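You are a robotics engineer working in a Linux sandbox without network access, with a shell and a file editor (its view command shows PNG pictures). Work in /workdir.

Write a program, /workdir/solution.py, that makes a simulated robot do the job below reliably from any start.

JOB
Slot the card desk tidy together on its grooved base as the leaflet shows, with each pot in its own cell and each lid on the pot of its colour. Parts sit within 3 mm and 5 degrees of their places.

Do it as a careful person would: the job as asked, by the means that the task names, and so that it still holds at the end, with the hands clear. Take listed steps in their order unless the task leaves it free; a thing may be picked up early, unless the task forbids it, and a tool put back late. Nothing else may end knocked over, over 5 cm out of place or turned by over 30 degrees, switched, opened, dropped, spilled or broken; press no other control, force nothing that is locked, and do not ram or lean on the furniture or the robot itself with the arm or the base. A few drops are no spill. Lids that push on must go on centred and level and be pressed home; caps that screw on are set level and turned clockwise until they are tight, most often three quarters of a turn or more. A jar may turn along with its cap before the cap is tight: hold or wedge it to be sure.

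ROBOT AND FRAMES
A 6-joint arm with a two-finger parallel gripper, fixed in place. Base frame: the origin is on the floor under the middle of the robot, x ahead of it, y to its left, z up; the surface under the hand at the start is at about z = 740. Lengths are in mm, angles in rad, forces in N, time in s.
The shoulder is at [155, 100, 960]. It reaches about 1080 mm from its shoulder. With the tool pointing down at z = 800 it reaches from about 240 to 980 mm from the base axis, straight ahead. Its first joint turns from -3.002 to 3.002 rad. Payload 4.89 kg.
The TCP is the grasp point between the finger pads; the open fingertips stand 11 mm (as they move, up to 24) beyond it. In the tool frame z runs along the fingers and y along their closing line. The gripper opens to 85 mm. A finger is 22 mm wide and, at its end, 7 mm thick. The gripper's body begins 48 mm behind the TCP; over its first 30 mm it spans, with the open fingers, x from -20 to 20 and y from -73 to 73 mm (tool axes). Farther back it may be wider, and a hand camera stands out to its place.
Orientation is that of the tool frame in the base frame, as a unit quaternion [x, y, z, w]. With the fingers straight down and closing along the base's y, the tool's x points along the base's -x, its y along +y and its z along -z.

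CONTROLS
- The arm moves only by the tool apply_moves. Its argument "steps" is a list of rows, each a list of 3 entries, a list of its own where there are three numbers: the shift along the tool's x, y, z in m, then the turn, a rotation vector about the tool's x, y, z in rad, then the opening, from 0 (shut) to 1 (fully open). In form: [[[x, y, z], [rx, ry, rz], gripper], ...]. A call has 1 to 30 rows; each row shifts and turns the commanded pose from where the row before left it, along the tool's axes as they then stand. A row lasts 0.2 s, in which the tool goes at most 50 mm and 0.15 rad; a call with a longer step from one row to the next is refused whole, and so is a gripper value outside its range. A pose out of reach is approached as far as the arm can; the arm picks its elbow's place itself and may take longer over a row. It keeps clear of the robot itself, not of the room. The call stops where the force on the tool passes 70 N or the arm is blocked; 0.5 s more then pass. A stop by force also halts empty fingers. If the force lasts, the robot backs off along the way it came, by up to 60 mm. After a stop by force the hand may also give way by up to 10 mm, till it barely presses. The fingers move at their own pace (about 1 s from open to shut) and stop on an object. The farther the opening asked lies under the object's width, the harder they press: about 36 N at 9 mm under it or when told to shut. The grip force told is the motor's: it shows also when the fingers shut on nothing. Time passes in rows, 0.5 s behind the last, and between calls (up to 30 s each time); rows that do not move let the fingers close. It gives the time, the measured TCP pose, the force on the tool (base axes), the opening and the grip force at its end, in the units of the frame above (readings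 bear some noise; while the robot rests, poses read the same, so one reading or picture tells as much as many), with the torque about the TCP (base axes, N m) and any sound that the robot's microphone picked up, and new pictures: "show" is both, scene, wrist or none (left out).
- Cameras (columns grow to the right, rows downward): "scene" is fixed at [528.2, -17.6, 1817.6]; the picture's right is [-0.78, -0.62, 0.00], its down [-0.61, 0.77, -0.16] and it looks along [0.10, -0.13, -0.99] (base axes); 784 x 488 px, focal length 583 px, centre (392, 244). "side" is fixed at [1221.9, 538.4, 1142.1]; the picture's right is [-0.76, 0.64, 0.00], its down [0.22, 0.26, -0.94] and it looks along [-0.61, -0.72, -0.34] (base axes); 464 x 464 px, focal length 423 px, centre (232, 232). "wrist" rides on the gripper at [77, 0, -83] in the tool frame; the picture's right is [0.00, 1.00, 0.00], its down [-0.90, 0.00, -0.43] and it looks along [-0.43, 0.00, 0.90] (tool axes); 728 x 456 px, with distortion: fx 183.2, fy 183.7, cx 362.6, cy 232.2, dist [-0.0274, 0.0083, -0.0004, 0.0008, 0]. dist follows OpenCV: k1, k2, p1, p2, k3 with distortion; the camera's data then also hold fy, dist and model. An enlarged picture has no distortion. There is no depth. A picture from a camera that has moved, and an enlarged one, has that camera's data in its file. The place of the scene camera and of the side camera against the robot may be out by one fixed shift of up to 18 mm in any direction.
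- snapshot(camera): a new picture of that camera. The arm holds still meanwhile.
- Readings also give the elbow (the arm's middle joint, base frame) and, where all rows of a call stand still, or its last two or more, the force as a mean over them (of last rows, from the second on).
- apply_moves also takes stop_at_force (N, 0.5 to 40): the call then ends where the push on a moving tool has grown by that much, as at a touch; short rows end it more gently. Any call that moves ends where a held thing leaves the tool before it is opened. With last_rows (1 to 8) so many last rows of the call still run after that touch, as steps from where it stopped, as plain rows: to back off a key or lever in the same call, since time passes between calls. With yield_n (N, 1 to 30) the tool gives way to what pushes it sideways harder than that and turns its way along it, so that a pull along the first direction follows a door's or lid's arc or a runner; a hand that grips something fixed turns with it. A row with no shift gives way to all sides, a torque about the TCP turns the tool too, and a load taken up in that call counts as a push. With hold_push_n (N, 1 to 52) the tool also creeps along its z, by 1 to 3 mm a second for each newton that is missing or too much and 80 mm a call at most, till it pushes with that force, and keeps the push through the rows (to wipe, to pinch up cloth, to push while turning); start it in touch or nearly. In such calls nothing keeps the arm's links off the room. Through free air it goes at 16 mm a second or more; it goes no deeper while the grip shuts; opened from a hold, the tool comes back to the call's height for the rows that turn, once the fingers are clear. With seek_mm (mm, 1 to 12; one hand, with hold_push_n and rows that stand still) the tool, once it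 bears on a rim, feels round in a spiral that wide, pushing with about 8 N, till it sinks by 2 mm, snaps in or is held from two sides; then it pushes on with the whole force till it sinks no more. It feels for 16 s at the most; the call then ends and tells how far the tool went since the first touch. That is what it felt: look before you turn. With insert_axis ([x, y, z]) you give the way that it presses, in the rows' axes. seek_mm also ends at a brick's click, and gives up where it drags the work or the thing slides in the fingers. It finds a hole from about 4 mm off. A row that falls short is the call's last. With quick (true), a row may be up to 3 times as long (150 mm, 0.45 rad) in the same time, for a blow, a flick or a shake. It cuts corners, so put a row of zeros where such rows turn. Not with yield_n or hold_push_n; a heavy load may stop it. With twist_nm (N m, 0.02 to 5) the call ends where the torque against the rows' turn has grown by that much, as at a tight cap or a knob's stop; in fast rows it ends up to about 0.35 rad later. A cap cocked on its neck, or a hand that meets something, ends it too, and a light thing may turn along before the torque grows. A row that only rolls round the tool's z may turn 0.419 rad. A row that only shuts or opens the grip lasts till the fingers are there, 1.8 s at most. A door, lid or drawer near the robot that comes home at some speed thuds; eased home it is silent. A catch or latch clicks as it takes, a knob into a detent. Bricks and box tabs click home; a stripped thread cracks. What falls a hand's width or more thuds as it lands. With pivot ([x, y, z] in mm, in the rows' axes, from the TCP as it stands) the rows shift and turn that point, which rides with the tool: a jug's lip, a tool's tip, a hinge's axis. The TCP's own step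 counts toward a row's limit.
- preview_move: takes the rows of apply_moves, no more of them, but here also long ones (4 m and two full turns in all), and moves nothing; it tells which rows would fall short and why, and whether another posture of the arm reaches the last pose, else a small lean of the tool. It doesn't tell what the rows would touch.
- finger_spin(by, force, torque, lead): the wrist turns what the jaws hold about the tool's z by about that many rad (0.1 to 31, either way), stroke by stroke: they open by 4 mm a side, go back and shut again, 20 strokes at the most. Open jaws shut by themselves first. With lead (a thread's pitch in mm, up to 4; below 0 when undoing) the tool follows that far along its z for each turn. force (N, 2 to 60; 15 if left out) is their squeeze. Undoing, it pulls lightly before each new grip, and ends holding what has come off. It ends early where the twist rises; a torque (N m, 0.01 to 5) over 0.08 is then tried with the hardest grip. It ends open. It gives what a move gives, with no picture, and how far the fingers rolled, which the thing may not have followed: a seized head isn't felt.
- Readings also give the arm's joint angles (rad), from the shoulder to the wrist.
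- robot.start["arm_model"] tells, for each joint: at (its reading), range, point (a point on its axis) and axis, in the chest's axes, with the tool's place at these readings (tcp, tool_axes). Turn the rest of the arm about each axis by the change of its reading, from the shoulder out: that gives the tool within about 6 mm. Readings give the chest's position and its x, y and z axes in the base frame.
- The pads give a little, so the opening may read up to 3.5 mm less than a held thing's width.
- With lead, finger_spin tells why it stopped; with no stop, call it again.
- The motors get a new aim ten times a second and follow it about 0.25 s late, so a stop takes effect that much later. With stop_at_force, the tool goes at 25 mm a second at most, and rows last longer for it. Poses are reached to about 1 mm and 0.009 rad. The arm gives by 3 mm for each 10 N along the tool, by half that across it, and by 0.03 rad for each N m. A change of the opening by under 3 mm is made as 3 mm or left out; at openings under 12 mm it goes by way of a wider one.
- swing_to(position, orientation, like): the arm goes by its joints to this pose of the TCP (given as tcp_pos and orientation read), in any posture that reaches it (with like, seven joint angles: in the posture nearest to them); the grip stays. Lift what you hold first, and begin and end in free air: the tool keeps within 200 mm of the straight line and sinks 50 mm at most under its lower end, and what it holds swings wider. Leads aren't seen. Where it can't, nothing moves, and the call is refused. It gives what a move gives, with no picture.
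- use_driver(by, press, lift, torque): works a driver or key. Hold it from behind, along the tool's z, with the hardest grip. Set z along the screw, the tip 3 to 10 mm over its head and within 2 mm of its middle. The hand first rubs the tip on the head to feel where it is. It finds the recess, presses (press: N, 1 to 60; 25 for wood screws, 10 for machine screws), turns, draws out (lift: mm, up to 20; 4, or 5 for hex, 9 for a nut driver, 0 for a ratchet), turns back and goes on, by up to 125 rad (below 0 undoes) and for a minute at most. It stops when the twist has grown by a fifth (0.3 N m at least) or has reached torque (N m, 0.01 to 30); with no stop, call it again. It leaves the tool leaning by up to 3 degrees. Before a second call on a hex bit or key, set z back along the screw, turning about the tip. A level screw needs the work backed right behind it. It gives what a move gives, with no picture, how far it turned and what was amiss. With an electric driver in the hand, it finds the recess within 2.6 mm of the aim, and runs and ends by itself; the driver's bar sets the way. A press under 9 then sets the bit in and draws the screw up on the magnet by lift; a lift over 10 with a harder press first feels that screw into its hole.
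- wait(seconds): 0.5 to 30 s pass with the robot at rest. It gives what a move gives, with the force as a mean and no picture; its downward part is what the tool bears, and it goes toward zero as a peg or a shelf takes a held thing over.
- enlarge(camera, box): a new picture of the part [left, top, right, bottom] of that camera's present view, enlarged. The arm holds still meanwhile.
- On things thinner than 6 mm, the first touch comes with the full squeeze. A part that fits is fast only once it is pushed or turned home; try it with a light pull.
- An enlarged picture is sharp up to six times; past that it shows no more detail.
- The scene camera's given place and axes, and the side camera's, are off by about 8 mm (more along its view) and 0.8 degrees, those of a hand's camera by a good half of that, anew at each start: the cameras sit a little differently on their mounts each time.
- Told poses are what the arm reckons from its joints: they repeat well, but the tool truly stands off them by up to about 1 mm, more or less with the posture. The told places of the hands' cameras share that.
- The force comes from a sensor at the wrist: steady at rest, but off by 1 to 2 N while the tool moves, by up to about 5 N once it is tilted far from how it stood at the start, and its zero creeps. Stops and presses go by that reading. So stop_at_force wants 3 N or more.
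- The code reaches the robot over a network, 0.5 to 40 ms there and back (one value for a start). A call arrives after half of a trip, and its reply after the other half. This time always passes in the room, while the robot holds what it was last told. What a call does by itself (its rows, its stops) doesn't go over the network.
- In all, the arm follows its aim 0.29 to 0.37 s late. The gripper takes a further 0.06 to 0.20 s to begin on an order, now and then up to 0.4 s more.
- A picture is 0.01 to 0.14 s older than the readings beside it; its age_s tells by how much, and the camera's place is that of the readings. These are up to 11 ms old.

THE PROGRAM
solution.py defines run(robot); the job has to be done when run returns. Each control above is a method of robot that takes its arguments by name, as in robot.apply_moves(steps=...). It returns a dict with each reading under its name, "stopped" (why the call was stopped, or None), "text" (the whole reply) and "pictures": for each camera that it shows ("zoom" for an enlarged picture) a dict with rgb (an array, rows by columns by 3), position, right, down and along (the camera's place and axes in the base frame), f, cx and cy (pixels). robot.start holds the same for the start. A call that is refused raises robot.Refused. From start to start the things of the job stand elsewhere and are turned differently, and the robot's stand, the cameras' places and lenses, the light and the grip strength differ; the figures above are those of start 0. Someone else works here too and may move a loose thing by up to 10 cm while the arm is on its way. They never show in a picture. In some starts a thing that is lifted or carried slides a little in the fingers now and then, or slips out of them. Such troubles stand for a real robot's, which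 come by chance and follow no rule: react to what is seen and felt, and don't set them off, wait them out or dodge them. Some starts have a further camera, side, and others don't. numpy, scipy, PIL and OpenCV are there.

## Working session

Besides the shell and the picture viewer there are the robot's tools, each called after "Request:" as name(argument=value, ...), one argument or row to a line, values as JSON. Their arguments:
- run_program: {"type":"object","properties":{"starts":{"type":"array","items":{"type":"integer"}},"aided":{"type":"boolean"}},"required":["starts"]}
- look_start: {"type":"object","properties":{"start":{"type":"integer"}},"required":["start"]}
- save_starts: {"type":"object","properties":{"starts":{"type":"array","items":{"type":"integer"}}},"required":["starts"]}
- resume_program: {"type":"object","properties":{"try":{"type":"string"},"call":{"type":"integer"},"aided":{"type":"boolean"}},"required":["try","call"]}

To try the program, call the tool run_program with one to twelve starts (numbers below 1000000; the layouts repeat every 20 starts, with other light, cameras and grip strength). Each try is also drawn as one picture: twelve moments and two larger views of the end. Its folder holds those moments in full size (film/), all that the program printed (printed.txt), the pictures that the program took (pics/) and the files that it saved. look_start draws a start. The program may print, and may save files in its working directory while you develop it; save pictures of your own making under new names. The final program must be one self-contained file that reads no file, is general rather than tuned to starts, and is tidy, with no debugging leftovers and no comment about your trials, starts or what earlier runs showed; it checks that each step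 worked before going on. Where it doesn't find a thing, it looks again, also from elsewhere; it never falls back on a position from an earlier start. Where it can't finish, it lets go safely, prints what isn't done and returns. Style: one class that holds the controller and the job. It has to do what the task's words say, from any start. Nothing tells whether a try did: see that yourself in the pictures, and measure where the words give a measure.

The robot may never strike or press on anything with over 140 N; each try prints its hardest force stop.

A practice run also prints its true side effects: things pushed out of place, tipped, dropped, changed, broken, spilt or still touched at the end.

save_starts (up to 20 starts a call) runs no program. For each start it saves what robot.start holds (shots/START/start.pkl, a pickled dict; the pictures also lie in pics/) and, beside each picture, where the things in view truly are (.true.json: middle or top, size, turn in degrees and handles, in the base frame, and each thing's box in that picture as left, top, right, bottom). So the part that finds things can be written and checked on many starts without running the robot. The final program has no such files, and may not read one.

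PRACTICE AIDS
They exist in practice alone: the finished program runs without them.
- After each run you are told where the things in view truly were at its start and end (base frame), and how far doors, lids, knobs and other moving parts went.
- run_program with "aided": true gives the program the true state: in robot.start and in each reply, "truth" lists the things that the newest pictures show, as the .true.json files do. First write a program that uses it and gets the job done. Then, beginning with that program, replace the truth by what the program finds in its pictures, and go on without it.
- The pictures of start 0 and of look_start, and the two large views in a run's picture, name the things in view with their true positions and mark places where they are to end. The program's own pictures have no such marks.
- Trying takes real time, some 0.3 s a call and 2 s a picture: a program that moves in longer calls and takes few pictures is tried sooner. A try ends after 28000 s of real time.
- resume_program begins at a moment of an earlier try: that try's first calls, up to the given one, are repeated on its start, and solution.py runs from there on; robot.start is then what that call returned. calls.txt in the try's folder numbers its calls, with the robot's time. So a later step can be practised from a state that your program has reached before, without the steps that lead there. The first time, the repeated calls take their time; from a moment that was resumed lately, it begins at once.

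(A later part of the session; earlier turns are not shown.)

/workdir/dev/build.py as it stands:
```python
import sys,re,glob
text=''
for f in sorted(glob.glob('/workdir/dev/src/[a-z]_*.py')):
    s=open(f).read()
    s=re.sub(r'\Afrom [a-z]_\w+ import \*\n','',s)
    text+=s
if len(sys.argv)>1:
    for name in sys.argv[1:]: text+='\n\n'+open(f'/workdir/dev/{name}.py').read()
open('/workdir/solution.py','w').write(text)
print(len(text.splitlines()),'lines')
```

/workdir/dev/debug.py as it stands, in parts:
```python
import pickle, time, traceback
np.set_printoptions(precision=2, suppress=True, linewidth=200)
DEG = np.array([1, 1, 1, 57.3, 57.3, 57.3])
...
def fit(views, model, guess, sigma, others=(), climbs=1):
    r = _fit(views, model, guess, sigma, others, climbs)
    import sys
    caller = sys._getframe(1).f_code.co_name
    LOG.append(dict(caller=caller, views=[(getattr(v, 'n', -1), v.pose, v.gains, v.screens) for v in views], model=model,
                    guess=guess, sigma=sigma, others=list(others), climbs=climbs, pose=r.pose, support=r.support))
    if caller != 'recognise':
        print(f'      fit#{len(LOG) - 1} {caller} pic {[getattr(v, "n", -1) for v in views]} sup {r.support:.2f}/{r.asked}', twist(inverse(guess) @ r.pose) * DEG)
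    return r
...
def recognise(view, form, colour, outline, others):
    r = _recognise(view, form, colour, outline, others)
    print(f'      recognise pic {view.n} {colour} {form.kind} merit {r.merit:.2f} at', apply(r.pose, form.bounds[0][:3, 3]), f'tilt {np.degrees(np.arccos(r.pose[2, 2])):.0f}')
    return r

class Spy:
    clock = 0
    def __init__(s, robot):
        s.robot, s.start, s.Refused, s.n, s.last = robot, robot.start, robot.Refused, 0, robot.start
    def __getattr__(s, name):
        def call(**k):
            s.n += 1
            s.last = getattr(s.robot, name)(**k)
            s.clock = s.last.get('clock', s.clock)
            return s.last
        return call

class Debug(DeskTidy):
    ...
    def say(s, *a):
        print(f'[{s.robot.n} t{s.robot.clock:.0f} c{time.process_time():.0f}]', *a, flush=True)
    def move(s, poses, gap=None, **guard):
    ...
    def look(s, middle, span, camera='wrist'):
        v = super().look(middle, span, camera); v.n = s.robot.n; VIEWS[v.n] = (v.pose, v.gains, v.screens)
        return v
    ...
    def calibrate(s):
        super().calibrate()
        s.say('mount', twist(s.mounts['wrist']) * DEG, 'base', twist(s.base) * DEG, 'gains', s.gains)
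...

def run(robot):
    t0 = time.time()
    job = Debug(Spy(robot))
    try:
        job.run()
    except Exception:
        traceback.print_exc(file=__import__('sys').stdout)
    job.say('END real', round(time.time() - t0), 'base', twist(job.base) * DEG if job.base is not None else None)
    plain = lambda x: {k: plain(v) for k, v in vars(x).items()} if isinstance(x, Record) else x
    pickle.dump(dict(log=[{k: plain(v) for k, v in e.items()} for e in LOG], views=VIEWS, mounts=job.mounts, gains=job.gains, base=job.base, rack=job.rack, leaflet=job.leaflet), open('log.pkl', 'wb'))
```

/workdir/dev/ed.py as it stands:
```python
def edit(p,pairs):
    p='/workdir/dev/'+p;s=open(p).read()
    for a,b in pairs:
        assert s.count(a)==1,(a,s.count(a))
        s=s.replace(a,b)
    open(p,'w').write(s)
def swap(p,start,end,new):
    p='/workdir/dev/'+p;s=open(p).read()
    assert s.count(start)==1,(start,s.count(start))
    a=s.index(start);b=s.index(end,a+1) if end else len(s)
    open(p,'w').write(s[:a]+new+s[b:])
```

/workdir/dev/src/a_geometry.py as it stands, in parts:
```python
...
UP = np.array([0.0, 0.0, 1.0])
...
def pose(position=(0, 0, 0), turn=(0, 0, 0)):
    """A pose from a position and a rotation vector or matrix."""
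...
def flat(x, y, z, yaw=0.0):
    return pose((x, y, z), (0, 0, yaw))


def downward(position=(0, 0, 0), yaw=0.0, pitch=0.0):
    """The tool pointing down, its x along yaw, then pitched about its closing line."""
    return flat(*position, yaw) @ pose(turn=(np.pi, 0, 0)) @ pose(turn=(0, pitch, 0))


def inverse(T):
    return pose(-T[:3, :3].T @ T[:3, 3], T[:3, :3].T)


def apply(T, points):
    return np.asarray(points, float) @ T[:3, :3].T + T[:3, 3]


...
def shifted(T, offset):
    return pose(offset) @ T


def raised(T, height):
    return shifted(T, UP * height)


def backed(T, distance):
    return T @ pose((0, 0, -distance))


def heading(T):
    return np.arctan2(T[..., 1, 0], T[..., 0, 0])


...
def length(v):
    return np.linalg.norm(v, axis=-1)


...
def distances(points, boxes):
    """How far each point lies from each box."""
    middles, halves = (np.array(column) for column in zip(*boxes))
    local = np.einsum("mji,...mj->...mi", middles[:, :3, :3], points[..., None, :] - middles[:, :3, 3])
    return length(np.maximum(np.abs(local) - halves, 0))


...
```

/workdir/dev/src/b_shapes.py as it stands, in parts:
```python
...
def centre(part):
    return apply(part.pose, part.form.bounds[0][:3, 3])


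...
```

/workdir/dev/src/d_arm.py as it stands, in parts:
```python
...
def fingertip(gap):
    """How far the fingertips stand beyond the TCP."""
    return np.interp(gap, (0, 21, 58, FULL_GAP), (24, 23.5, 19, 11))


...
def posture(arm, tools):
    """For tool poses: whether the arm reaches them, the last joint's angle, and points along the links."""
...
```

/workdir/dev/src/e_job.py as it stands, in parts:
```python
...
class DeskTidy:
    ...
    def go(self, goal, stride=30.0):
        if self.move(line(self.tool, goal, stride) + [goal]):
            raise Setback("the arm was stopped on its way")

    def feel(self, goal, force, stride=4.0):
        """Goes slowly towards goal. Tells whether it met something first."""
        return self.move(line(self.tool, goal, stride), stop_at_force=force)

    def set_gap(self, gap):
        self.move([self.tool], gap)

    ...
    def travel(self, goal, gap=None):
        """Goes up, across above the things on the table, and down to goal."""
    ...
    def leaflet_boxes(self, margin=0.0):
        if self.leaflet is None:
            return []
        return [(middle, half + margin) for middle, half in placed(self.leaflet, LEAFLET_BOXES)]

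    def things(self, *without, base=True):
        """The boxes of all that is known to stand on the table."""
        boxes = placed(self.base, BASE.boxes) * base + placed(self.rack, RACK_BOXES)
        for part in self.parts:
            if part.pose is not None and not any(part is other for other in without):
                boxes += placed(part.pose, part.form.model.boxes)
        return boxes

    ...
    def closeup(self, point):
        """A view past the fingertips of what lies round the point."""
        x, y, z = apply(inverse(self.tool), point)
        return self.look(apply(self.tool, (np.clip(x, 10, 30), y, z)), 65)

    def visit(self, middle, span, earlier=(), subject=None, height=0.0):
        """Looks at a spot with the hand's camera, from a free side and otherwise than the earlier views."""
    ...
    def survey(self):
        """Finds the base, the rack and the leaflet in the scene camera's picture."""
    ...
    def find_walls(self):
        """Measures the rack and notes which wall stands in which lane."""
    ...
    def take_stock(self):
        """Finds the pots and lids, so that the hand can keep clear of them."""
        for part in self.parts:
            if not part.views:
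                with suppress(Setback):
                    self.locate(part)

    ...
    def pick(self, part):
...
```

View /workdir/start0/pics/000_scene.png

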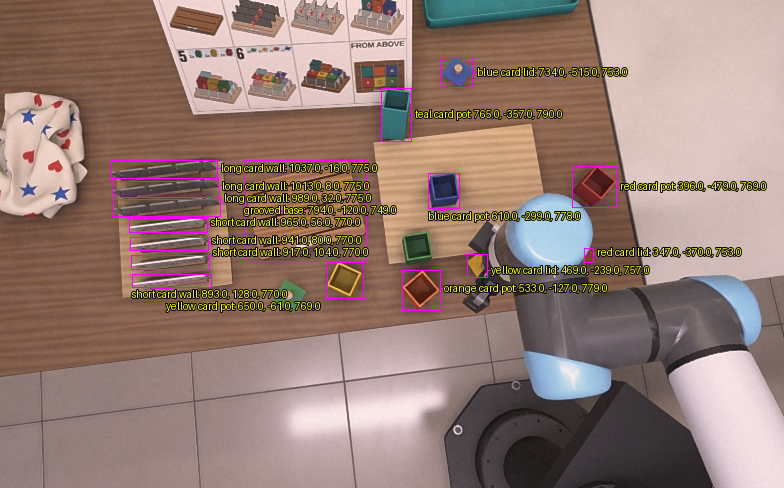

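```bash
cd /workdir; ls runs/011_start2 runs/011_start2/film; sed -n 1,140p runs/011_start2/printed.txt | cut -c1-170
```

```text
runs/011_start2:
calls.txt
film
film.png
log.pkl
pics
printed.txt
solution.py

runs/011_start2/film:
00_0s.png
01_40s.png
02_68s.png
03_105s.png
04_150s.png
05_189s.png
06_267s.png
07_336s.png
08_476s.png
09_676s.png
10_751s.png
11_877s.png
      fit#0 calibrate pic [2] sup 1.00/618 [-0.67  1.5  -2.4   0.56 -0.04  0.52]
      fit#1 calibrate pic [4] sup 1.00/568 [-5.93  4.09 -2.32  0.02  0.42  0.43]
      fit#2 calibrate pic [6] sup 1.00/615 [-8.54 -0.34 -2.39 -0.58  0.21  0.43]
      fit#3 calibrate pic [9] sup 1.00/561 [-3.17 -4.14 -2.08 -0.11 -0.35  0.52]
      fit#4 calibrate pic [11] sup 1.00/570 [-6.26 -3.95 -1.98 -0.31 -0.14  0.48]
      fit#5 calibrate pic [13] sup 0.98/610 [-0.62 -1.9  -2.71  0.35 -0.36  0.43]
[13 t28 c6] mount [ 3.98  3.22 -1.7   0.36  0.05  0.49] base [ 746.33   -7.3   757.98   -0.     -0.   -134.96] gains {'wrist': array([0.95, 1.02, 1.03]), 'scene': array([
      fit#6 find_walls pic [15] sup 0.89/657 [-0.92  1.57  0.72  0.01  0.09  1.02]
      recognise pic 18 yellow pot merit 0.00 at [ 680.21 -189.74  773.  ] tilt 0
      recognise pic 18 yellow lid merit 0.77 at [ 696.18 -200.39  755.91] tilt 3
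      recognise pic 18 green pot merit 1.12 at [ 515.56 -254.1   777.11] tilt 0
      recognise pic 18 green lid merit 0.00 at [ 509.59 -274.59  767.18] tilt 27
      recognise pic 18 blue pot merit 1.18 at [ 579.26 -189.5   777.24] tilt 0
      recognise pic 18 blue lid merit 0.00 at [ 580.49 -201.77  763.65] tilt 27
      recognise pic 21 orange pot merit 1.26 at [ 806.63 -145.46  779.16] tilt 0
      recognise pic 21 yellow pot merit 0.00 at [ 700.35 -187.52  773.  ] tilt 0
      recognise pic 21 yellow lid merit 0.93 at [ 692.25 -200.37  759.76] tilt 2
      recognise pic 26 teal pot merit 1.26 at [ 302.6  -231.94  785.8 ] tilt 0
      recognise pic 29 yellow pot merit 1.27 at [577.71  55.02 769.43] tilt 0
      recognise pic 29 yellow lid merit 0.00 at [583.38  50.93 767.18] tilt 27
      recognise pic 32 red pot merit 0.00 at [ 626.04 -315.25  780.25] tilt 15
      recognise pic 32 red lid merit 0.90 at [ 626.74 -331.05  759.65] tilt 13
      recognise pic 34 red pot merit 1.28 at [409.23 -78.44 768.65] tilt 0
      recognise pic 34 red lid merit 0.00 at [414.15 -76.15 767.18] tilt 27
      recognise pic 37 green pot merit 0.00 at [ 465.84 -476.27  780.25] tilt 15
      recognise pic 37 green lid merit 0.86 at [ 480.51 -486.4   753.46] tilt 2
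      recognise pic 41 blue pot merit 0.00 at [696.74 145.56 773.  ] tilt 0
      recognise pic 41 blue lid merit 0.91 at [708.46 150.13 753.83] tilt 1
[41 t63 c11] back long wall at [949.76 130.7  775.  ] grip [50.  0. 41.] z [ 0. -0. -1.] x [1. 0. 0.]
      fit#43 measure pic [44] sup 0.83/130 [-0.4  -0.42  0.26 -0.01  0.11  0.07]
      fit#44 check_hold pic [52] sup 0.75/93 [ 0.47  0.09 -0.33 -0.11 -0.03 -0.14]
      fit#45 check_hold pic [52] sup 0.75/94 [ 0.03  0.06  0.01 -0.12 -0.   -0.16]
      fit#46 socket pic [52] sup 0.98/303 [ 0.07  0.13 -0.33 -0.01  0.1  -0.01]
[53 t83 c11]      in goal [-2.02  0.2  18.7   0.22  3.24  0.2 ] F [-0.2, -0.5, 0.7] gap 2.8 
[54 t84 c11]      in goal [-2.09  0.13 18.7   0.22  3.24  0.2 ] F [-0.2, -0.3, 0.6] gap 2.8 
[55 t85 c11]      in goal [-2.09  0.13 18.8   0.22  3.24  0.2 ] F [0.0, -0.3, 0.6] gap 2.8 
[56 t86 c11]      in goal [-2.65 -0.57 18.8   0.22  3.24  0.2 ] F [-0.6, 0.2, 0.6] gap 2.8 
[57 t88 c11]     {'stop_at_force': 4} in goal [-2.78 -0.29  9.4   0.22  3.24  0.2 ] F [1.0, 0.0, 0.3] gap 2.8 
[58 t90 c11]     {'stop_at_force': 3} in goal [ 1.04 -0.58  9.51  0.22  3.24  0.05] F [1.0, 0.6, 0.8] gap 2.8 stopped in row 5: the force on the tool 
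[59 t91 c11]      in goal [ 1.32 -0.63  3.55 -0.19  0.18 -0.21] F [-0.2, -0.5, 0.7] gap 2.8 
[60 t93 c11]     {'stop_at_force': 6} in goal [ 1.26 -0.67  0.86 -0.23  0.08 -0.21] F [-0.1, -0.2, 1.1] gap 2.8 stopped in row 4: the force on the tool 
[61 t93 c11]      in goal [ 0.06 -0.74  0.66 -0.23  0.08 -0.21] F [-1.5, -1.2, 0.9] gap 2.8 
      fit#47 inspect pic [65] sup 0.89/369 [ 0.36 -0.19 -0.03  0.    0.   -0.31]
      fit#48 measure pic [65] sup 0.90/176 [ 0.01 -0.13  0.    0.78 -0.08 -0.37]
[65 t98 c11] INSPECT back long wall True [-0.55 -0.17 -0.3   0.77  0.02 -0.07]
[65 t98 c12] middle long wall at [972.96 105.85 775.  ] grip [50.  0. 41.] z [ 0. -0. -1.] x [1. 0. 0.]
      fit#49 measure pic [69] sup 0.75/110 [-0.52 -0.31  0.17  0.1   0.09  0.06]
      fit#50 check_hold pic [77] sup 0.73/96 [ 0.56  0.03  0.52 -0.16  0.05 -0.1 ]
      fit#51 check_hold pic [77] sup 0.66/94 [ 0.    0.05 -0.   -0.13  0.   -0.18]
      fit#52 socket pic [77] sup 0.96/249 [-0.06 -0.12  0.17  0.19 -0.02 -0.  ]
[78 t123 c13]      in goal [-2.43 -0.49 19.03 -0.24  3.39  0.27] F [0.1, 0.0, 0.2] gap 2.8 
[79 t125 c13]     {'stop_at_force': 4} in goal [-2.03 -0.63  9.38 -0.39  3.33  0.27] F [-0.6, 0.3, 0.6] gap 2.8 
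[80 t127 c13]     {'stop_at_force': 3} in goal [ 0.19 -0.43  9.24 -0.33  3.18  0.27] F [-0.1, -0.4, 0.7] gap 2.8 stopped in row 4: the force on the tool 
[81 t128 c13]      in goal [-0.04 -0.24  3.37  0.03  0.43  0.01] F [1.2, -0.6, 1.3] gap 2.8 
[82 t129 c13]     {'stop_at_force': 6} in goal [ 0.18 -0.46  0.2   0.19  0.24  0.01] F [0.4, 0.2, 1.4] gap 2.8 stopped in row 3: the force on the tool 
[83 t130 c13]      in goal [-0.92 -0.61  0.34  0.09  0.28  0.01] F [2.1, 1.7, 0.9] gap 2.8 
      fit#53 inspect pic [87] sup 0.91/328 [-0.25 -0.21  0.02  0.   -0.    0.01]
      fit#54 measure pic [87] sup 0.93/176 [-0.04  0.39  0.29  0.68  0.   -0.11]
[87 t134 c13] INSPECT middle long wall True [ 0.22 -0.07  0.44 -0.49 -0.03 -0.12]
[87 t134 c14] front long wall at [996.16  80.99 775.  ] grip [51.74  0.   41.72] z [-0.17 -0.   -0.98] x [ 0.98 -0.   -0.17]
      fit#55 measure pic [91] sup 0.84/134 [-0.34 -0.52 -0.05 -0.05  0.05  0.16]
      fit#56 check_hold pic [100] sup 0.68/88 [ 0.33 -0.35 -0.81 -0.02 -0.32 -0.  ]
      fit#57 check_hold pic [100] sup 0.78/90 [ 0.01 -0.38  0.   -0.02 -0.   -0.02]
      fit#58 socket pic [100] sup 0.96/191 [-0.44 -0.2  -0.29  0.07 -0.05 -0.13]
[101 t166 c14]      in goal [-3.15  0.35 19.18  0.13  3.47  0.02] F [-1.1, 0.5, 0.3] gap 2.8 
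[102 t167 c14]      in goal [-3.08  0.32 19.08  0.09  3.36  0.02] F [-1.1, 0.3, 0.3] gap 2.8 
[103 t168 c14]      in goal [-3.08  0.32 19.08  0.09  3.36  0.02] F [-1.0, 0.6, 0.5] gap 2.8 
[104 t169 c14]      in goal [-2.86 -1.02 18.98  0.09  3.36  0.02] F [-1.6, 1.2, 0.5] gap 2.8 
[105 t170 c14]      in goal [-2.94  0.32 19.28  0.09  3.36  0.02] F [-1.0, 1.1, 0.9] gap 2.8 
[106 t172 c14]     {'stop_at_force': 4} in goal [-2.85 -0.16  9.18  0.09  3.36  0.02] F [-1.0, 0.9, 0.7] gap 2.8 
[107 t174 c14]     {'stop_at_force': 3} in goal [-0.03  0.39  9.28  0.13  3.47  0.02] F [-1.0, -0.1, 1.4] gap 2.8 stopped in row 5: the force on the tool 
[108 t175 c14]      in goal [-0.39  0.3   3.29 -0.2   0.24 -0.09] F [0.7, -0.6, 0.2] gap 2.8 
[109 t176 c14]     {'stop_at_force': 6} in goal [-0.27  0.26  0.05 -0.13  0.09  0.01] F [0.1, 0.4, 1.1] gap 2.8 stopped in row 3: the force on the tool 
[110 t177 c14]      in goal [-0.9   0.08  0.06 -0.18 -0.02  0.02] F [0.4, 2.3, 1.2] gap 2.8 
      fit#59 inspect pic [114] sup 0.78/270 [-0.05 -0.54 -0.03 -0.   -0.   -0.13]
      fit#60 measure pic [114] sup 0.94/202 [-0.94  0.19  0.32  0.76  0.04  0.05]
[114 t181 c14] INSPECT front long wall True [ 0.62  0.46  0.06 -0.69 -0.09  0.05]
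[114 t181 c15] short wall 1 at [856.97 230.14 770.  ] grip [25.  0. 41.] z [ 0. -0. -1.] x [1. 0. 0.]
      fit#61 measure pic [118] sup 1.00/87 [-0.17 -0.34  0.4   0.31  0.17  0.01]
      fit#62 check_hold pic [126] sup 0.80/89 [3.03 0.24 0.42 0.03 8.43 0.12]
      fit#63 check_hold pic [126] sup 0.84/82 [ 0.03  0.13  0.01 -0.09  0.   -0.11]
      fit#64 socket pic [126] sup 0.91/426 [ 0.53 -0.37 -0.46  0.09  0.19  0.21]
[127 t207 c15]      in goal [ 0.56  0.36 46.28 -0.02  0.05  0.26] F [-0.1, 0.1, 0.5] gap 2.8 
[128 t208 c15]      in goal [ 0.14 -0.77 46.18 -0.02  0.05  0.26] F [-0.9, 0.0, 1.2] gap 2.8 
[129 t209 c15]      in goal [-0.15  0.93 46.28 -0.02  0.05  0.26] F [-0.2, 0.5, 0.7] gap 2.8 
[130 t210 c15]      in goal [-0.07 -0.41 46.18 -0.02  0.05  0.26] F [-0.1, 0.0, -0.2] gap 2.8 
[131 t214 c15]     {'stop_at_force': 12.0} in goal [-0.09 -0.4   0.87 -0.1   0.26  0.26] F [-2.3, 0.9, 8.0] gap 2.8 
      fit#65 inspect pic [135] sup 0.95/304 [ 0.01  0.17 -0.03 -0.    0.    0.03]
      fit#66 measure pic [135] sup 1.00/93 [-0.01  0.18  0.41  0.31  0.18  0.17]
[135 t219 c15] INSPECT short wall 1 True [ 0.41 -0.47 -0.03 -0.21  0.01  0.35]
[135 t219 c16] short wall 2 at [880.17 205.28 770.  ] grip [25.  0. 41.] z [ 0. -0. -1.] x [1. 0. 0.]
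      fit#67 measure pic [138] sup 1.00/94 [-0.14 -0.18  0.41  0.42  0.04  0.02]
      fit#68 check_hold pic [146] sup 0.85/82 [ 0.4   0.23 -0.97 -0.06 -0.5  -0.06]
      fit#69 check_hold pic [146] sup 0.78/82 [ 0.01  0.18  0.   -0.08 -0.   -0.05]
      fit#70 socket pic [146] sup 0.88/487 [ 0.06 -0.19  0.09  0.13 -0.01  0.15]
[147 t240 c16]      in goal [-0.46 -0.17 45.41 -0.17 -0.17 -0.39] F [-0.2, 0.6, 0.6] gap 2.8 
[148 t244 c16]     {'stop_at_force': 12.0} in goal [-0.24 -0.1   0.16 -0.21 -0.06 -0.39] F [-3.9, 1.9, 11.9] gap 2.8 
      fit#71 inspect pic [152] sup 0.95/335 [-0.21 -0.26 -0.03 -0.    0.   -0.01]
      fit#72 measure pic [152] sup 1.00/93 [-0.18 -0.02  0.08  0.07  0.05 -0.32]
[152 t248 c16] INSPECT short wall 2 True [ 0.46 -0.4   0.2   0.06 -0.07 -0.16]
[152 t248 c17] short wall 3 at [903.37 180.42 770.  ] grip [25.  0. 41.] z [ 0. -0. -1.] x [1. 0. 0.]
      fit#73 measure pic [155] sup 1.00/87 [-0.15 -0.41  0.39  0.28  0.08  0.03]
      fit#74 check_hold pic [163] sup 0.84/82 [ 0.49 -0.06 -1.16 -0.09 -0.43 -0.02]
      fit#75 check_hold pic [163] sup 0.78/82 [ 0.01 -0.14  0.   -0.13 -0.    0.03]
      fit#76 socket pic [163] sup 0.92/411 [ 0.56 -0.57  0.2   0.03  0.05  0.05]
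[164 t270 c17]      in goal [ 0.39  0.2  45.78  0.07 -0.26  0.16] F [-0.6, -0.1, 0.5] gap 2.8 
[165 t274 c17]     {'stop_at_force': 12.0} in goal [ 0.85  0.48 -0.02  0.07 -0.27  0.11] F [-3.3, 1.2, 11.4] gap 2.8 
      fit#77 inspect pic [169] sup 0.94/237 [-0.17  0.78 -0.01 -0.    0.    0.05]
      fit#78 measure pic [169] sup 1.00/93 [ 0.31  0.58  0.19 -0.17  0.09  0.2 ]
[169 t279 c17] INSPECT short wall 3 True [ 0.11 -0.12  0.39 -0.14  0.14  0.2 ]
[169 t279 c18] short wall 4 at [926.56 155.56 770.  ] grip [25.  0. 41.] z [ 0. -0. -1.] x [1. 0. 0.]
      fit#79 measure pic [172] sup 0.93/90 [-0.08 -0.16  0.34  0.55  0.07  0.06]
      fit#80 check_hold pic [180] sup 0.91/76 [ 0.57 -0.2  -2.08 -0.17 -0.92 -0.02]
      fit#81 check_hold pic [180] sup 0.83/76 [-0.01 -0.3  -0.01 -0.22  0.    0.02]
      fit#82 socket pic [180] sup 0.91/313 [-0.01 -0.35  0.14 -0.01 -0.07  0.08]
[181 t301 c18]      in goal [ 0.53  0.24 46.23 -0.02 -0.09 -0.32] F [-0.2, 0.9, 0.5] gap 2.8 
[182 t305 c18]     {'stop_at_force': 12.0} in goal [ 0.62  0.67  0.03 -0.02 -0.09 -0.32] F [-1.3, 1.4, 10.5] gap 2.8 
      fit#83 inspect pic [186] sup 0.98/194 [ 0.22 -0.21 -0.01 -0.    0.    0.03]
      fit#84 measure pic [186] sup 0.95/92 [-0.03  0.52  0.39 -0.26  0.08 -0.32]
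[186 t310 c18] INSPECT short wall 4 True [ 0.14  0.49  0.53 -0.27  0.01 -0.27]
[186 t310 c18] blue pot at [ 579.26 -189.5   777.24] grip [ 0.  21.  69.5] z [ 0. -0. -1.] x [1. 0. 0.]
      fit#85 measure pic [190] sup 1.00/182 [-0.09  0.23  0.62  0.26  0.2   0.18]
      fit#86 check_hold pic [199] sup 0.92/137 [-0.29  0.1  -0.02  0.09  0.1   0.04]
      fit#87 socket pic [199] sup 0.92/514 [-0.57  0.13  0.21 -0.06  0.09 -0.08]
[200 t339 c18]      in goal [-0.46  0.41 46.03 -0.08  0.26 -0.37] F [0.2, 0.2, -1.1] gap 2.8 
[201 t340 c18]      in goal [-0.53  0.48 46.23 -0.08  0.26 -0.37] F [0.3, 0.1, -0.7] gap 2.8 
[202 t341 c18]      in goal [ 0.32 -0.36 46.23 -0.08  0.26 -0.37] F [0.3, 0.3, -0.5] gap 2.8 
[203 t342 c18]      in goal [ 0.32 -0.36 46.23 -0.08  0.26 -0.37] F [0.5, 0.3, -0.7] gap 2.8 
[204 t345 c18]     {'stop_at_force': 6.0} in goal [-0.41 -0.13 15.53 -0.08  0.26 -0.37] F [0.9, 0.6, -0.3] gap 2.8 stopped in row 13: the force on the tool
[205 t364 c19]     {'hold_push_n': 8, 'seek_mm': 3} in goal [-2.11  2.35 -0.1  -0.55  0.32 -0.36] F [-3.0, 3.6, 7.8] gap 3.1 
[206 t365 c19]     {'stop_at_force': 6.0} in goal [-2.01  1.96 -0.04 -0.7   0.26 -0.47] F [-1.1, 1.5, 1.5] gap 2.8 stopped in row 1: the force on the tool 
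      fit#88 inspect pic [210] sup 0.81/209 [-0.42 -0.22 -0.01  0.    0.   -0.49]
      fit#89 measure pic [210] sup 0.98/151 [-1.08  0.22  0.49 -0.21 -0.11 -0.24]
[210 t369 c19] INSPECT blue pot True [-1.47  1.13  0.71 -0.26 -0.02  0.17]
[210 t369 c19] orange pot at [ 806.63 -145.46  779.16] grip [ 0. 21. 78.] z [ 0. -0. -1.] x [1. 0. 0.]
      fit#90 measure pic [213] sup 0.98/196 [-0.29  0.6   0.16  0.24  0.31 -0.11]
      fit#91 check_hold pic [222] sup 0.95/146 [ 0.29 -0.16  0.1   0.08 -0.03  0.04]
      fit#92 socket pic [222] sup 0.79/491 [-0.64  1.66 -0.04 -0.13 -0.16 -0.05]
[223 t393 c19]      in goal [-0.08  0.34 46.16 -0.11 -0.11 -0.06] F [0.0, 0.5, -0.4] gap 2.8 
[224 t397 c19]     {'stop_at_force': 6.0} in goal [ 0.34  0.24  0.46 -0.11 -0.11 -0.06] F [1.1, 0.6, 0.7] gap 2.8 stopped in row 17: the force on the tool
```

```bash
cd /workdir; sed -n 140,260p runs/011_start2/printed.txt | cut -c1-150 | grep -v '\]      in goal'; echo; grep -h "stop_at_force': [68].0\|seek_mm" runs/011_start4/printed.txt | cut -c1-150; cat runs/011_start2/calls.txt | sed -n 203,208p | cut -c1-400
```

```text
[224 t397 c19]     {'stop_at_force': 6.0} in goal [ 0.34  0.24  0.46 -0.11 -0.11 -0.06] F [1.1, 0.6, 0.7] gap 2.8 stopped in row 17: the force on the 
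      fit#93 inspect pic [228] sup 0.74/233 [-0.13  0.08 -0.01  0.   -0.   -0.06]
      fit#94 measure pic [228] sup 0.99/156 [-0.26  0.41  0.24 -0.14  0.39  0.11]
[228 t401 c19] INSPECT orange pot True [-0.65  1.16  0.21  0.01 -0.55  0.13]
[228 t401 c19] teal pot at [ 302.6  -231.94  785.8 ] grip [ 0. 21. 92.] z [ 0. -0. -1.] x [1. 0. 0.]
      fit#95 measure pic [231] sup 1.00/202 [-0.03  0.4   0.    0.05 -0.13 -0.11]
      fit#96 check_hold pic [239] sup 0.91/147 [-0.24 -0.18  0.53  0.03  0.1   0.03]
      fit#97 socket pic [239] sup 0.82/308 [-0.63  1.49 -0.23 -0.07 -0.08  0.21]
[245 t432 c20]     {'stop_at_force': 6.0} in goal [-0.06  0.4   0.51 -0.1  -0.12 -0.19] F [1.2, -0.7, 0.3] gap 2.8 stopped in row 17: the force on the
      fit#98 inspect pic [249] sup 0.98/162 [ 3.03 -0.01 -0.    0.    0.   -0.03]
      fit#99 measure pic [249] sup 0.90/160 [-0.35  0.17  0.52  0.49  0.41 -0.07]
[249 t436 c20] INSPECT teal pot False [-3.77  1.29  0.29  0.42  0.32  0.17]
teal pot: it sits 4.0 mm and 0.6 degrees off its place
[249 t436 c20] teal pot at [801.09  10.01 804.15] grip [ 0. 21. 92.] z [ 0. -0. -1.] x [1. 0. 0.]
      fit#100 measure pic [251] sup 0.91/147 [ 0.06 -0.03  0.28  0.03  0.01 -0.  ]
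      fit#101 check_hold pic [259] sup 0.90/150 [ 0.37 -0.11  0.12  0.15 -0.11  0.03]
      fit#102 socket pic [259] sup 0.77/514 [-3.52  1.38 -0.04 -0.15 -0.07  0.08]
[262 t460 c20]     {'stop_at_force': 6.0} in goal [ 0.1   0.04  0.64 -0.11 -0.33  0.07] F [0.1, 1.4, 0.0] gap 2.8 stopped in row 17: the force on the 
      fit#103 inspect pic [266] sup 0.87/233 [-3.    0.14 -0.   -0.   -0.    0.06]
      fit#104 measure pic [266] sup 0.97/167 [-0.99  0.06  0.32 -0.22  0.46  0.09]
[266 t464 c20] INSPECT teal pot True [ 0.08  1.19  0.29  0.07 -0.53  0.1 ]
[266 t464 c20] green pot at [ 515.56 -254.1   777.11] grip [21.  -0.  69.5] z [ 0. -0. -1.] x [0. 1. 0.]
      fit#105 measure pic [269] sup 0.93/222 [ 0.76 -0.27  0.78 -0.19 -0.41  0.07]
      fit#106 check_hold pic [277] sup 0.93/150 [-0.03  0.13 -0.18 -0.21 -0.14 -0.13]
      fit#107 socket pic [277] sup 0.84/337 [-0.86  1.17 -0.33 -0.27  0.3   0.19]
[279 t488 c21]     {'stop_at_force': 6.0} in goal [ 0.41 -0.29  0.36 -0.03  0.04 -0.34] F [-0.3, 0.2, 0.9] gap 2.8 stopped in row 17: the force on the
      fit#108 inspect pic [283] sup 0.94/183 [ 0.   -0.21 -0.01  0.    0.    0.13]
      fit#109 measure pic [283] sup 0.97/185 [ 0.41 -0.06  0.62  0.15 -0.13 -0.31]
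[283 t492 c21] INSPECT green pot True [-0.9   1.07  0.3  -0.4   0.15 -0.25]
[283 t492 c21] yellow pot at [577.71  55.02 769.43] grip [21.  -0.  69.5] z [ 0. -0. -1.] x [0. 1. 0.]
      fit#110 measure pic [286] sup 0.97/181 [ 0.31  0.02 -0.24 -0.13  0.2  -0.12]
      fit#111 check_hold pic [294] sup 0.91/154 [-0.5  -0.02  0.09 -0.06  0.27 -0.06]
      fit#112 socket pic [294] sup 0.81/152 [-1.1   1.45 -0.07 -0.11 -0.01  0.29]
[300 t522 c21]     {'stop_at_force': 6.0} in goal [-0.   -0.66 18.03 -0.17 -0.15  0.02] F [-0.2, 0.3, 0.8] gap 2.8 stopped in row 12: the force on the
[301 t540 c21]     {'hold_push_n': 8, 'seek_mm': 3} in goal [ 0.15  0.04 17.36 -0.4   0.19  0.85] F [-2.5, -1.0, 8.9] gap 3.1 
[302 t541 c21]     {'stop_at_force': 6.0} in goal [ 0.18  0.2  17.5  -0.33  0.04  0.23] F [0.2, 0.0, 1.6] gap 2.8 stopped in row 3: the force on the t
[303 t550 c21]     {'hold_push_n': 8, 'seek_mm': 4} in goal [ 0.31  4.18  0.24  0.35 -0.11  1.25] F [0.7, 0.9, -0.2] gap 2.8 stopped in row 2: it sank
[304 t551 c21]     {'stop_at_force': 6.0} in goal [ 0.11  4.16  0.28  0.39 -0.    1.25] F [0.3, 0.6, 0.3] gap 2.8 stopped in row 2: the force on the t
      fit#113 inspect pic [308] sup 0.69/161 [ 1.    0.59 -0.   -0.   -0.    0.68]
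      fit#114 measure pic [308] sup 0.99/180 [ 1.32  3.72  0.98 -0.41 -0.64  1.23]
[308 t555 c21] INSPECT yellow pot True [ 1.52 -0.07  0.9  -0.75  0.41  0.83]
[308 t555 c21] red pot at [409.23 -78.44 768.65] grip [ 0.  21.  69.5] z [ 0. -0. -1.] x [1. 0. 0.]
      fit#115 measure pic [311] sup 1.00/181 [-0.2   0.2   0.11  0.33  0.32  0.06]
      fit#116 check_hold pic [320] sup 0.92/132 [ 0.03 -0.23 -0.06 -0.05 -0.82 -0.03]
      fit#117 socket pic [320] sup 0.84/101 [ 0.87  1.02  0.22 -0.03 -0.1   0.12]
[325 t587 c21]     {'stop_at_force': 6.0} in goal [ 0.61 -0.22 36.88  0.33  0.2  -0.26] F [0.1, 0.1, 0.0] gap 2.8 stopped in row 5: the force on the t
[326 t606 c21]     {'hold_push_n': 8, 'seek_mm': 3} in goal [-0.24  1.61  0.4  -0.26  0.45 -2.01] F [-4.6, -1.0, 6.9] gap 3.1 
[327 t607 c21]     {'stop_at_force': 6.0} in goal [ 0.25  1.67  0.4  -0.26  0.45 -1.24] F [-3.1, -0.9, 2.3] gap 2.8 stopped in row 2: the force on the
      fit#118 inspect pic [331] sup 0.74/55 [ 2.27 -1.81  0.   -0.   -0.   -0.18]
      fit#119 measure pic [331] sup 0.95/100 [ 1.02  0.45  0.19 -0.09 -0.17 -0.2 ]
[331 t612 c22] INSPECT red pot False [-1.89  3.62  0.4   0.14 -0.19  0.09]
red pot: it sits 4.1 mm and 0.3 degrees off its place
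[331 t612 c22] red pot at [764.83  43.89 787.25] grip [-0.  21.  69.5] z [ 0.  0. -1.] x [-1.  0.  0.]
      fit#120 measure pic [334] sup 0.92/134 [-1.54 -0.25  0.54 -0.36  0.43 -0.24]
      fit#121 check_hold pic [343] sup 0.88/154 [-0.3   0.11  0.52 -0.04 -0.74 -0.15]
      fit#122 socket pic [343] sup 0.89/381 [-0.39  3.51 -0.34  0.2  -0.1  -0.15]
[345 t637 c22]     {'stop_at_force': 6.0} in goal [-0.77  0.78  0.72  0.2  -0.01 -0.06] F [0.2, 0.2, 1.3] gap 2.8 stopped in row 17: the force on the 
      fit#123 inspect pic [349] sup 1.00/147 [-0.09  3.1   0.   -0.   -0.   -0.03]
      fit#124 measure pic [349] sup 0.97/149 [-1.35  0.14  1.49 -0.6   0.4  -0.56]
[349 t641 c22] INSPECT red pot True [-0.8  -0.86  1.14 -0.2  -0.7  -0.68]
[349 t641 c22] green lid at [ 480.51 -486.4   753.46] grip [-0.   0.  35.5] z [ 0. -0. -1.] x [0. 1. 0.]
      fit#125 measure pic [352] sup 0.76/111 [-0.13  0.05 -0.15 -0.24  0.35 -0.05]
      fit#126 check_hold pic [360] sup 0.82/84 [-0.13 -0.53  0.45  0.1  -0.67  0.11]
      fit#127 socket pic [360] sup 0.99/68 [-0.41 -0.36  0.07 -0.01  0.01 -0.64]
[364 t666 c22]     {'stop_at_force': 8.0} in goal [ 0.1   0.1   0.21 -0.24 -0.2  -0.34] F [-1.2, 1.0, 6.6] gap 15.5 
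      fit#128 inspect pic [368] sup 0.94/168 [ 0.22 -0.12 -0.    0.    0.   -0.03]
      fit#129 measure pic [368] sup 0.84/114 [ 0.59  0.54  1.39  0.43  0.75 -0.27]
[368 t671 c22] INSPECT green lid True [-0.18 -0.97  1.46  0.73 -0.42 -0.89]
[368 t671 c23] yellow lid at [ 692.25 -200.37  759.76] grip [-0.   0.  35.5] z [ 0. -0. -1.] x [0. 1. 0.]
      fit#130 measure pic [371] sup 0.70/111 [ 0.73  2.14  2.2   1.11 -1.43 -0.06]
      fit#131 check_hold pic [379] sup 0.82/84 [-0.03  0.18  0.95  0.04 -1.11 -0.13]
      fit#132 socket pic [379] sup 0.97/70 [-0.82 -0.43  0.03  0.    0.01 -0.72]
[383 t696 c23]     {'stop_at_force': 8.0} in goal [ 1.07 -1.07 -0.33 -0.28  0.13 -0.13] F [0.9, 0.4, 2.0] gap 15.5 stopped in row 5: the force on the 
      fit#133 inspect pic [387] sup 0.96/219 [-0.22 -0.33 -0.01  0.    0.    0.01]
      fit#134 measure pic [387] sup 0.99/114 [ 0.43  0.13  1.41 -1.08  0.09 -0.47]
[387 t700 c23] INSPECT yellow lid True [-1.06 -0.46  1.45  1.08 -0.09 -1.2 ]
[387 t700 c23] red lid at [ 626.74 -331.05  759.65] grip [-0.  -0.  35.5] z [ 0.  0. -1.] x [-1.  0.  0.]
      fit#135 measure pic [390] sup 0.71/111 [-1.51 -0.28 -1.12 -0.88  0.22  0.07]
      fit#136 check_hold pic [399] sup 0.80/85 [-0.27 -0.51  1.63  0.06 -1.73  0.  ]
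      fit#137 socket pic [399] sup 1.00/9 [-0.91 -0.    0.03  0.   -0.    0.06]
[403 t727 c23]     {'stop_at_force': 8.0} in goal [-0.71 -0.01 -0.54  0.26 -0.13 -0.27] F [-1.0, 0.3, 6.0] gap 15.5 
      fit#138 inspect pic [407] sup 0.56/107 [ 0.16 -4.85  0.   -0.   -0.    0.  ]
      fit#139 measure pic [407] sup 0.84/71 [-0.82  0.24  0.64  0.31 -1.51 -0.35]
[407 t731 c23] INSPECT red lid False [-0.89  6.01  0.66 -1.51 -0.31 -0.29]
red lid: it sits 6.1 mm and 1.6 degrees off its place
[407 t731 c23] red lid at [764.24  42.99 823.  ] grip [ 0.   0.  35.5] z [ 0. -0. -1.] x [1. 0. 0.]
      fit#140 measure pic [409] sup 0.83/110 [ 1.2   0.06  1.88 -0.07  0.42 -0.06]
      fit#141 check_hold pic [417] sup 0.80/85 [-0.58 -0.05  3.45 -0.02 -2.67  0.53]
      fit#142 socket pic [417] sup 1.00/10 [-0.99 -0.   -0.   -0.   -0.    0.07]

[57 t103 c11]     {'hold_push_n': 8, 'seek_mm': 3} in goal [-4.52 -0.94  1.71  0.27  3.46 -0.56] F [-0.2, -8.3, 9.4] gap 2.8 
[204 t346 c18]     {'stop_at_force': 6.0} in goal [-0.51 -0.13  0.95 -0.06  0.05  0.  ] F [-0.5, 0.2, 0.5] gap 2.8 stopped in row 17: the force on the
[231 t382 c19]     {'stop_at_force': 6.0} in goal [-0.14 -0.43  0.49  0.16 -0.04 -0.38] F [-0.5, 0.2, 0.8] gap 2.8 stopped in row 17: the force on the
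[254 t418 c19]     {'stop_at_force': 6.0} in goal [-0.05 -0.83  0.6   0.07  0.12 -0.12] F [-0.1, 0.3, 1.0] gap 2.8 stopped in row 17: the force on the
[276 t455 c20]     {'stop_at_force': 6.0} in goal [-0.2   0.14 -0.01 -0.15 -0.11 -0.09] F [-0.9, 0.4, 0.6] gap 2.8 stopped in row 17: the force on the
[295 t491 c20]     {'stop_at_force': 6.0} in goal [-0.19  0.35  0.25  0.08  0.2   0.36] F [-0.3, 0.1, 0.8] gap 2.8 stopped in row 17: the force on the
[314 t527 c21]     {'stop_at_force': 6.0} in goal [ 0.29  0.31  1.   -0.04  0.08  0.03] F [-0.4, 0.1, 1.1] gap 2.8 stopped in row 17: the force on the
[338 t566 c21]     {'stop_at_force': 8.0} in goal [ 0.62  0.12  1.44  0.47  0.07 -0.2 ] F [-0.5, -0.1, 0.9] gap 15.5 stopped in row 5: the force on th
[356 t597 c22]     {'stop_at_force': 8.0} in goal [ 0.29 -0.59 -1.21 -0.04 -0.25  0.06] F [-0.5, -0.2, 3.2] gap 15.5 
[374 t623 c22]     {'stop_at_force': 8.0} in goal [-0.42 -0.31  0.85 -0.19 -0.12  0.11] F [-1.6, -1.5, 7.3] gap 15.5 
[393 t646 c22]     {'stop_at_force': 8.0} in goal [-0.36 -0.39 -0.94 -0.11  0.35 -0.1 ] F [0.0, 1.2, 3.4] gap 15.5 
203 342.3 s apply_moves
204 345.4 s apply_moves
205 363.7 s apply_moves
206 364.9 s apply_moves
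207 365.9 s apply_moves
208 367.7 s apply_moves
```

```bash
cd /workdir; python3 - <<'EOF'
import sys; sys.path.insert(0,'dev')
from ed import *
edit('debug.py',[("import pickle, time, traceback\n","import pickle, time, traceback, builtins\nLOGFILE = open('log.txt', 'w')\ndef note(*a):\n    builtins.print(*a, file=LOGFILE, flush=True)\ndef print(*a):\n    note('!!', *a); builtins.print(f'[{Spy.calls}]', *a)\n"),
("        print(f'      fit#","        note(f'      fit#"),("    print(f'      recognise","    note(f'      recognise"),
("        print(f'[{s.robot.n} t","        note(f'[{s.robot.n} t"),
("    clock = 0\n","    clock = calls = 0\n"),("            s.n += 1\n","            s.n += 1; Spy.calls = s.n\n"),
("    job = Debug(Spy(robot))","    job = JOB(Spy(robot))"),("def run(robot):","JOB = Debug\ndef run(robot):")])
EOF
cat > dev/exp1.py <<'EOF'
class Exp(Debug):
    def free_spot(s, taken):
        best=None
        pts=np.array([apply(s.base,(x,y,-17)) for x in range(-300,301,20) for y in range(-220,60,20)])
        boxes=s.things()+s.leaflet_boxes()
        d=distances(pts,boxes).min(1)
        for t in taken: d=np.minimum(d,length(pts-t)-60)
        d[(length(pts[:,:2])>850)|(length(pts[:,:2])<520)]=0
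        return pts[np.argmax(np.minimum(d,110)-length(pts-s.base[:3,3])/50)]
    def truth(s,name,near):
        r=s.robot.snapshot(camera='wrist')
        T=r['truth']; T=T['things'] if isinstance(T,dict) else T
        t=min((t for t in T if t['name']==name),key=lambda t:length(np.array(t['centre'])-near))
        print(t); return t
    def views(s,spot):
        vs=[]
        for _ in range(3): vs.append(s.visit(spot,130,vs,height=30))
        note('VIEWS',[v.n for v in vs])
    def run(s):
        s.survey(); s.calibrate(); s.find_walls(); s.take_stock()
        spot=s.free_spot([]); print('spot',spot)
        p=s.parts[3]; s.pick(p)
        s.travel(flat(*spot[:2],800,heading(s.tool@s.held.pose))@inverse(s.held.pose))
        s.held=None; s.set_gap(15); s.views(spot)
        t=s.truth('short card wall',spot)
        yaw=np.radians(t['yaw']); c=np.array(t['centre'],float); z0=t['foot_top_z'][0]
        tools=np.array([backed(downward((*c[:2],z0+0.6),yaw+k*np.pi),fingertip(42)) for k in (0,1)])
        tool=tools[np.abs(posture(s.arm,tools).roll).argmin()]
        s.travel(backed(tool,30),52); s.closeup(c)
        s.feel(raised(tool,-4),4); print('touch',s.tool[2,3]-tool[2,3],s.gap)
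        s.move([raised(s.tool,fingertip(40)-fingertip(52)+0.4)]); 
        s.set_gap(40.5); print('gap',s.gap,s.robot.last['grip_force'],s.robot.last['force'],s.robot.last['text'][:300])
        s.go(raised(s.tool,20),5); print('gap',s.gap); s.closeup(c+UP*20)
        s.go(raised(s.tool,150)); s.go(s.tool@pose(turn=(0,-0.8,0))); s.look(apply(s.tool,(0,0,20)),100); print('gap',s.gap)
        s.go(s.tool@pose(turn=(0,0.8,0))); s.go(raised(s.tool,-150)); s.feel(raised(s.tool,-25),4); s.set_gap(52); s.go(raised(s.tool,100))
        s.truth('short card wall',spot)
        for k,off in ((0,(0,12,70)),(4,(30,-10,90))):
            p=s.parts[k]; c=centre(p); s.pick(p); s.go(raised(s.tool,off[2])); s.go(shifted(s.tool,s.rack[:3,:3]@(np.array(off)*(1,1,0))))
            s.held=None; s.set_gap(15); s.views(c); s.truth(p.form.kind.replace(' ',' card '),c)
        p=s.parts[1]; s.pick(p); s.travel(raised(s.base@flat(20,10,0,0.4),70)@inverse(s.held.pose)); s.held=None; s.set_gap(15); s.views(s.base[:3,3]); s.truth('long card wall',s.base[:3,3])
JOB=Exp
EOF
python3 dev/build.py debug exp1
```

```text
1352 lines
```

Request:
run_program(
  starts=[2,4],
  aided=true,
)

```text
start 2: the program crashed; ended at 27 s after 13 calls; force stops 0; side effects: none; picture: runs/012_start2/film.png
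truly, at the start (base frame, mm): grooved base middle [746.0, -8.0, 749.0], turned -135.0 degrees; long card wall middle [949.0, 130.0, 775.0], turned -137.0 degrees; long card wall middle [973.0, 105.0, 775.0], turned -137.0 degrees; long card wall middle [996.0, 80.0, 775.0], turned -137.0 degrees; short card wall middle [857.0, 230.0, 770.0], turned -137.0 degrees; short card wall middle [880.0, 205.0, 770.0], turned -137.0 degrees; short card wall middle [903.0, 180.0, 770.0], turned -137.0 degrees; short card wall middle [926.0, 155.0, 770.0], turned -137.0 degrees; teal card pot middle [302.0, -232.0, 786.0], turned -41.0 degrees; orange card pot middle [806.0, -146.0, 779.0], turned 114.0 degrees; blue card pot middle [579.0, -190.0, 778.0], turned -136.0 degrees; blue card lid middle [708.0, 150.0, 753.0], turned -92.0 degrees; red card pot middle [409.0, -79.0, 769.0], turned 164.0 degrees; red card lid middle [626.0, -332.0, 758.0], turned -94.0 degrees; yellow card pot middle [578.0, 54.0, 769.0], turned -3.0 degrees; yellow card lid middle [692.0, -199.0, 762.0], turned -2.0 degrees
truly, at the end (base frame, mm): grooved base middle [746.0, -8.0, 749.0], turned -135.0 degrees; long card wall middle [949.0, 130.0, 775.0], turned -137.0 degrees; long card wall middle [973.0, 105.0, 775.0], turned -137.0 degrees; long card wall middle [996.0, 80.0, 775.0], turned -137.0 degrees; short card wall middle [857.0, 230.0, 770.0], turned -137.0 degrees; short card wall middle [880.0, 205.0, 770.0], turned -137.0 degrees; short card wall middle [903.0, 180.0, 770.0], turned -137.0 degrees; short card wall middle [926.0, 155.0, 770.0], turned -137.0 degrees; teal card pot middle [302.0, -232.0, 786.0], turned -41.0 degrees; orange card pot middle [806.0, -146.0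, 779.0], turned 114.0 degrees; blue card pot middle [579.0, -190.0, 778.0], turned -136.0 degrees; blue card lid middle [708.0, 150.0, 753.0], turned -92.0 degrees; red card pot middle [409.0, -79.0, 769.0], turned 164.0 degrees; red card lid middle [626.0, -332.0, 758.0], turned -94.0 degrees; yellow card pot middle [578.0, 54.0, 769.0], turned -3.0 degrees; yellow card lid middle [692.0, -199.0, 762.0], turned -2.0 degrees
Traceback (most recent call last):
  File "solution.py", line 1304, in run
    job.run()
    ~~~~~~~^^
  File "solution.py", line 1331, in run
    s.survey(); s.calibrate(); s.find_walls(); s.take_stock()
                ~~~~~~~~~~~^^
  File "solution.py", line 1290, in calibrate
    s.say('mount', twist(s.mounts['wrist']) * DEG, 'base', twist(s.base) * DEG, 'gains', s.gains)
    ~~~~~^^^^^^^^^^^^^^^^^^^^^^^^^^^^^^^^^^^^^^^^^^^^^^^^^^^^^^^^^^^^^^^^^^^^^^^^^^^^^^^^^^^^^^^^
  File "solution.py", line 1262, in say
    note(f'[{s.robot.n} t{s.robot.clock:.0f} c{time.process_time():.0f}]', *a, flush=True)
    ~~~~^^^^^^^^^^^^^^^^^^^^^^^^^^^^^^^^^^^^^^^^^^^^^^^^^^^^^^^^^^^^^^^^^^^^^^^^^^^^^^^^^^
TypeError: note() got an unexpected keyword argument 'flush'
Traceback (most recent call last):
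  File "solution.py", line 1307, in run
    job.say('END real', round(time.time() - t0), 'base', twist(job.base) * DEG if job.base is not None else None)
    ~~~~~~~^^^^^^^^^^^^^^^^^^^^^^^^^^^^^^^^^^^^^^^^^^^^^^^^^^^^^^^^^^^^^^^^^^^^^^^^^^^^^^^^^^^^^^^^^^^^^^^^^^^^^^
  File "solution.py", line 1262, in say
    note(f'[{s.robot.n} t{s.robot.clock:.0f} c{time.process_time():.0f}]', *a, flush=True)
    ~~~~^^^^^^^^^^^^^^^^^^^^^^^^^^^^^^^^^^^^^^^^^^^^^^^^^^^^^^^^^^^^^^^^^^^^^^^^^^^^^^^^^^
TypeError: note() got an unexpected keyword argument 'flush'

start 4: the program crashed; ended at 27 s after 12 calls; force stops 0; side effects: none; picture: runs/012_start4/film.png
truly, at the start (base frame, mm): grooved base middle [455.0, 483.0, 749.0], turned -101.0 degrees; long card wall middle [527.0, 722.0, 775.0], turned -90.0 degrees; long card wall middle [561.0, 722.0, 775.0], turned -90.0 degrees; long card wall middle [595.0, 722.0, 775.0], turned -90.0 degrees; short card wall middle [391.0, 722.0, 770.0], turned -90.0 degrees; short card wall middle [425.0, 722.0, 770.0], turned -90.0 degrees; short card wall middle [459.0, 722.0, 770.0], turned -90.0 degrees; short card wall middle [493.0, 722.0, 770.0], turned -90.0 degrees; teal card pot middle [391.0, -36.0, 786.0], turned 36.0 degrees; orange card pot middle [644.0, 334.0, 783.0], turned 74.0 degrees; blue card pot middle [493.0, 220.0, 778.0], turned -89.0 degrees; blue card lid middle [459.0, 322.0, 762.0], turned -110.0 degrees; red card pot middle [501.0, -74.0, 769.0], turned -135.0 degrees; red card lid middle [566.0, 299.0, 762.0], turned -6.0 degrees; yellow card pot middle [300.0, 408.0, 769.0], turned 120.0 degrees; yellow card lid middle [507.0, 119.0, 762.0], turned 70.0 degrees
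truly, at the end (base frame, mm): grooved base middle [455.0, 483.0, 749.0], turned -101.0 degrees; long card wall middle [527.0, 722.0, 775.0], turned -90.0 degrees; long card wall middle [561.0, 722.0, 775.0], turned -90.0 degrees; long card wall middle [595.0, 722.0, 775.0], turned -90.0 degrees; short card wall middle [391.0, 722.0, 770.0], turned -90.0 degrees; short card wall middle [425.0, 722.0, 770.0], turned -90.0 degrees; short card wall middle [459.0, 722.0, 770.0], turned -90.0 degrees; short card wall middle [493.0, 722.0, 770.0], turned -90.0 degrees; teal card pot middle [391.0, -36.0, 786.0], turned 36.0 degrees; orange card pot middle [644.0, 334.0, 783.0], turned 74.0 degrees; blue card pot middle [493.0, 220.0, 778.0], turned -89.0 degrees; blue card lid middle [459.0, 322.0, 762.0], turned -110.0 degrees; red card pot middle [501.0, -74.0, 769.0], turned -135.0 degrees; red card lid middle [566.0, 299.0, 762.0], turned -6.0 degrees; yellow card pot middle [300.0, 408.0, 769.0], turned 120.0 degrees; yellow card lid middle [507.0, 119.0, 762.0], turned 70.0 degrees
Traceback (most recent call last):
  File "solution.py", line 1304, in run
    job.run()
    ~~~~~~~^^
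  File "solution.py", line 1331, in run
    s.survey(); s.calibrate(); s.find_walls(); s.take_stock()
                ~~~~~~~~~~~^^
  File "solution.py", line 1290, in calibrate
    s.say('mount', twist(s.mounts['wrist']) * DEG, 'base', twist(s.base) * DEG, 'gains', s.gains)
    ~~~~~^^^^^^^^^^^^^^^^^^^^^^^^^^^^^^^^^^^^^^^^^^^^^^^^^^^^^^^^^^^^^^^^^^^^^^^^^^^^^^^^^^^^^^^^
  File "solution.py", line 1262, in say
    note(f'[{s.robot.n} t{s.robot.clock:.0f} c{time.process_time():.0f}]', *a, flush=True)
    ~~~~^^^^^^^^^^^^^^^^^^^^^^^^^^^^^^^^^^^^^^^^^^^^^^^^^^^^^^^^^^^^^^^^^^^^^^^^^^^^^^^^^^
TypeError: note() got an unexpected keyword argument 'flush'
Traceback (most recent call last):
  File "solution.py", line 1307, in run
    job.say('END real', round(time.time() - t0), 'base', twist(job.base) * DEG if job.base is not None else None)
    ~~~~~~~^^^^^^^^^^^^^^^^^^^^^^^^^^^^^^^^^^^^^^^^^^^^^^^^^^^^^^^^^^^^^^^^^^^^^^^^^^^^^^^^^^^^^^^^^^^^^^^^^^^^^^
  File "solution.py", line 1262, in say
    note(f'[{s.robot.n} t{s.robot.clock:.0f} c{time.process_time():.0f}]', *a, flush=True)
    ~~~~^^^^^^^^^^^^^^^^^^^^^^^^^^^^^^^^^^^^^^^^^^^^^^^^^^^^^^^^^^^^^^^^^^^^^^^^^^^^^^^^^^
TypeError: note() got an unexpected keyword argument 'flush'
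```

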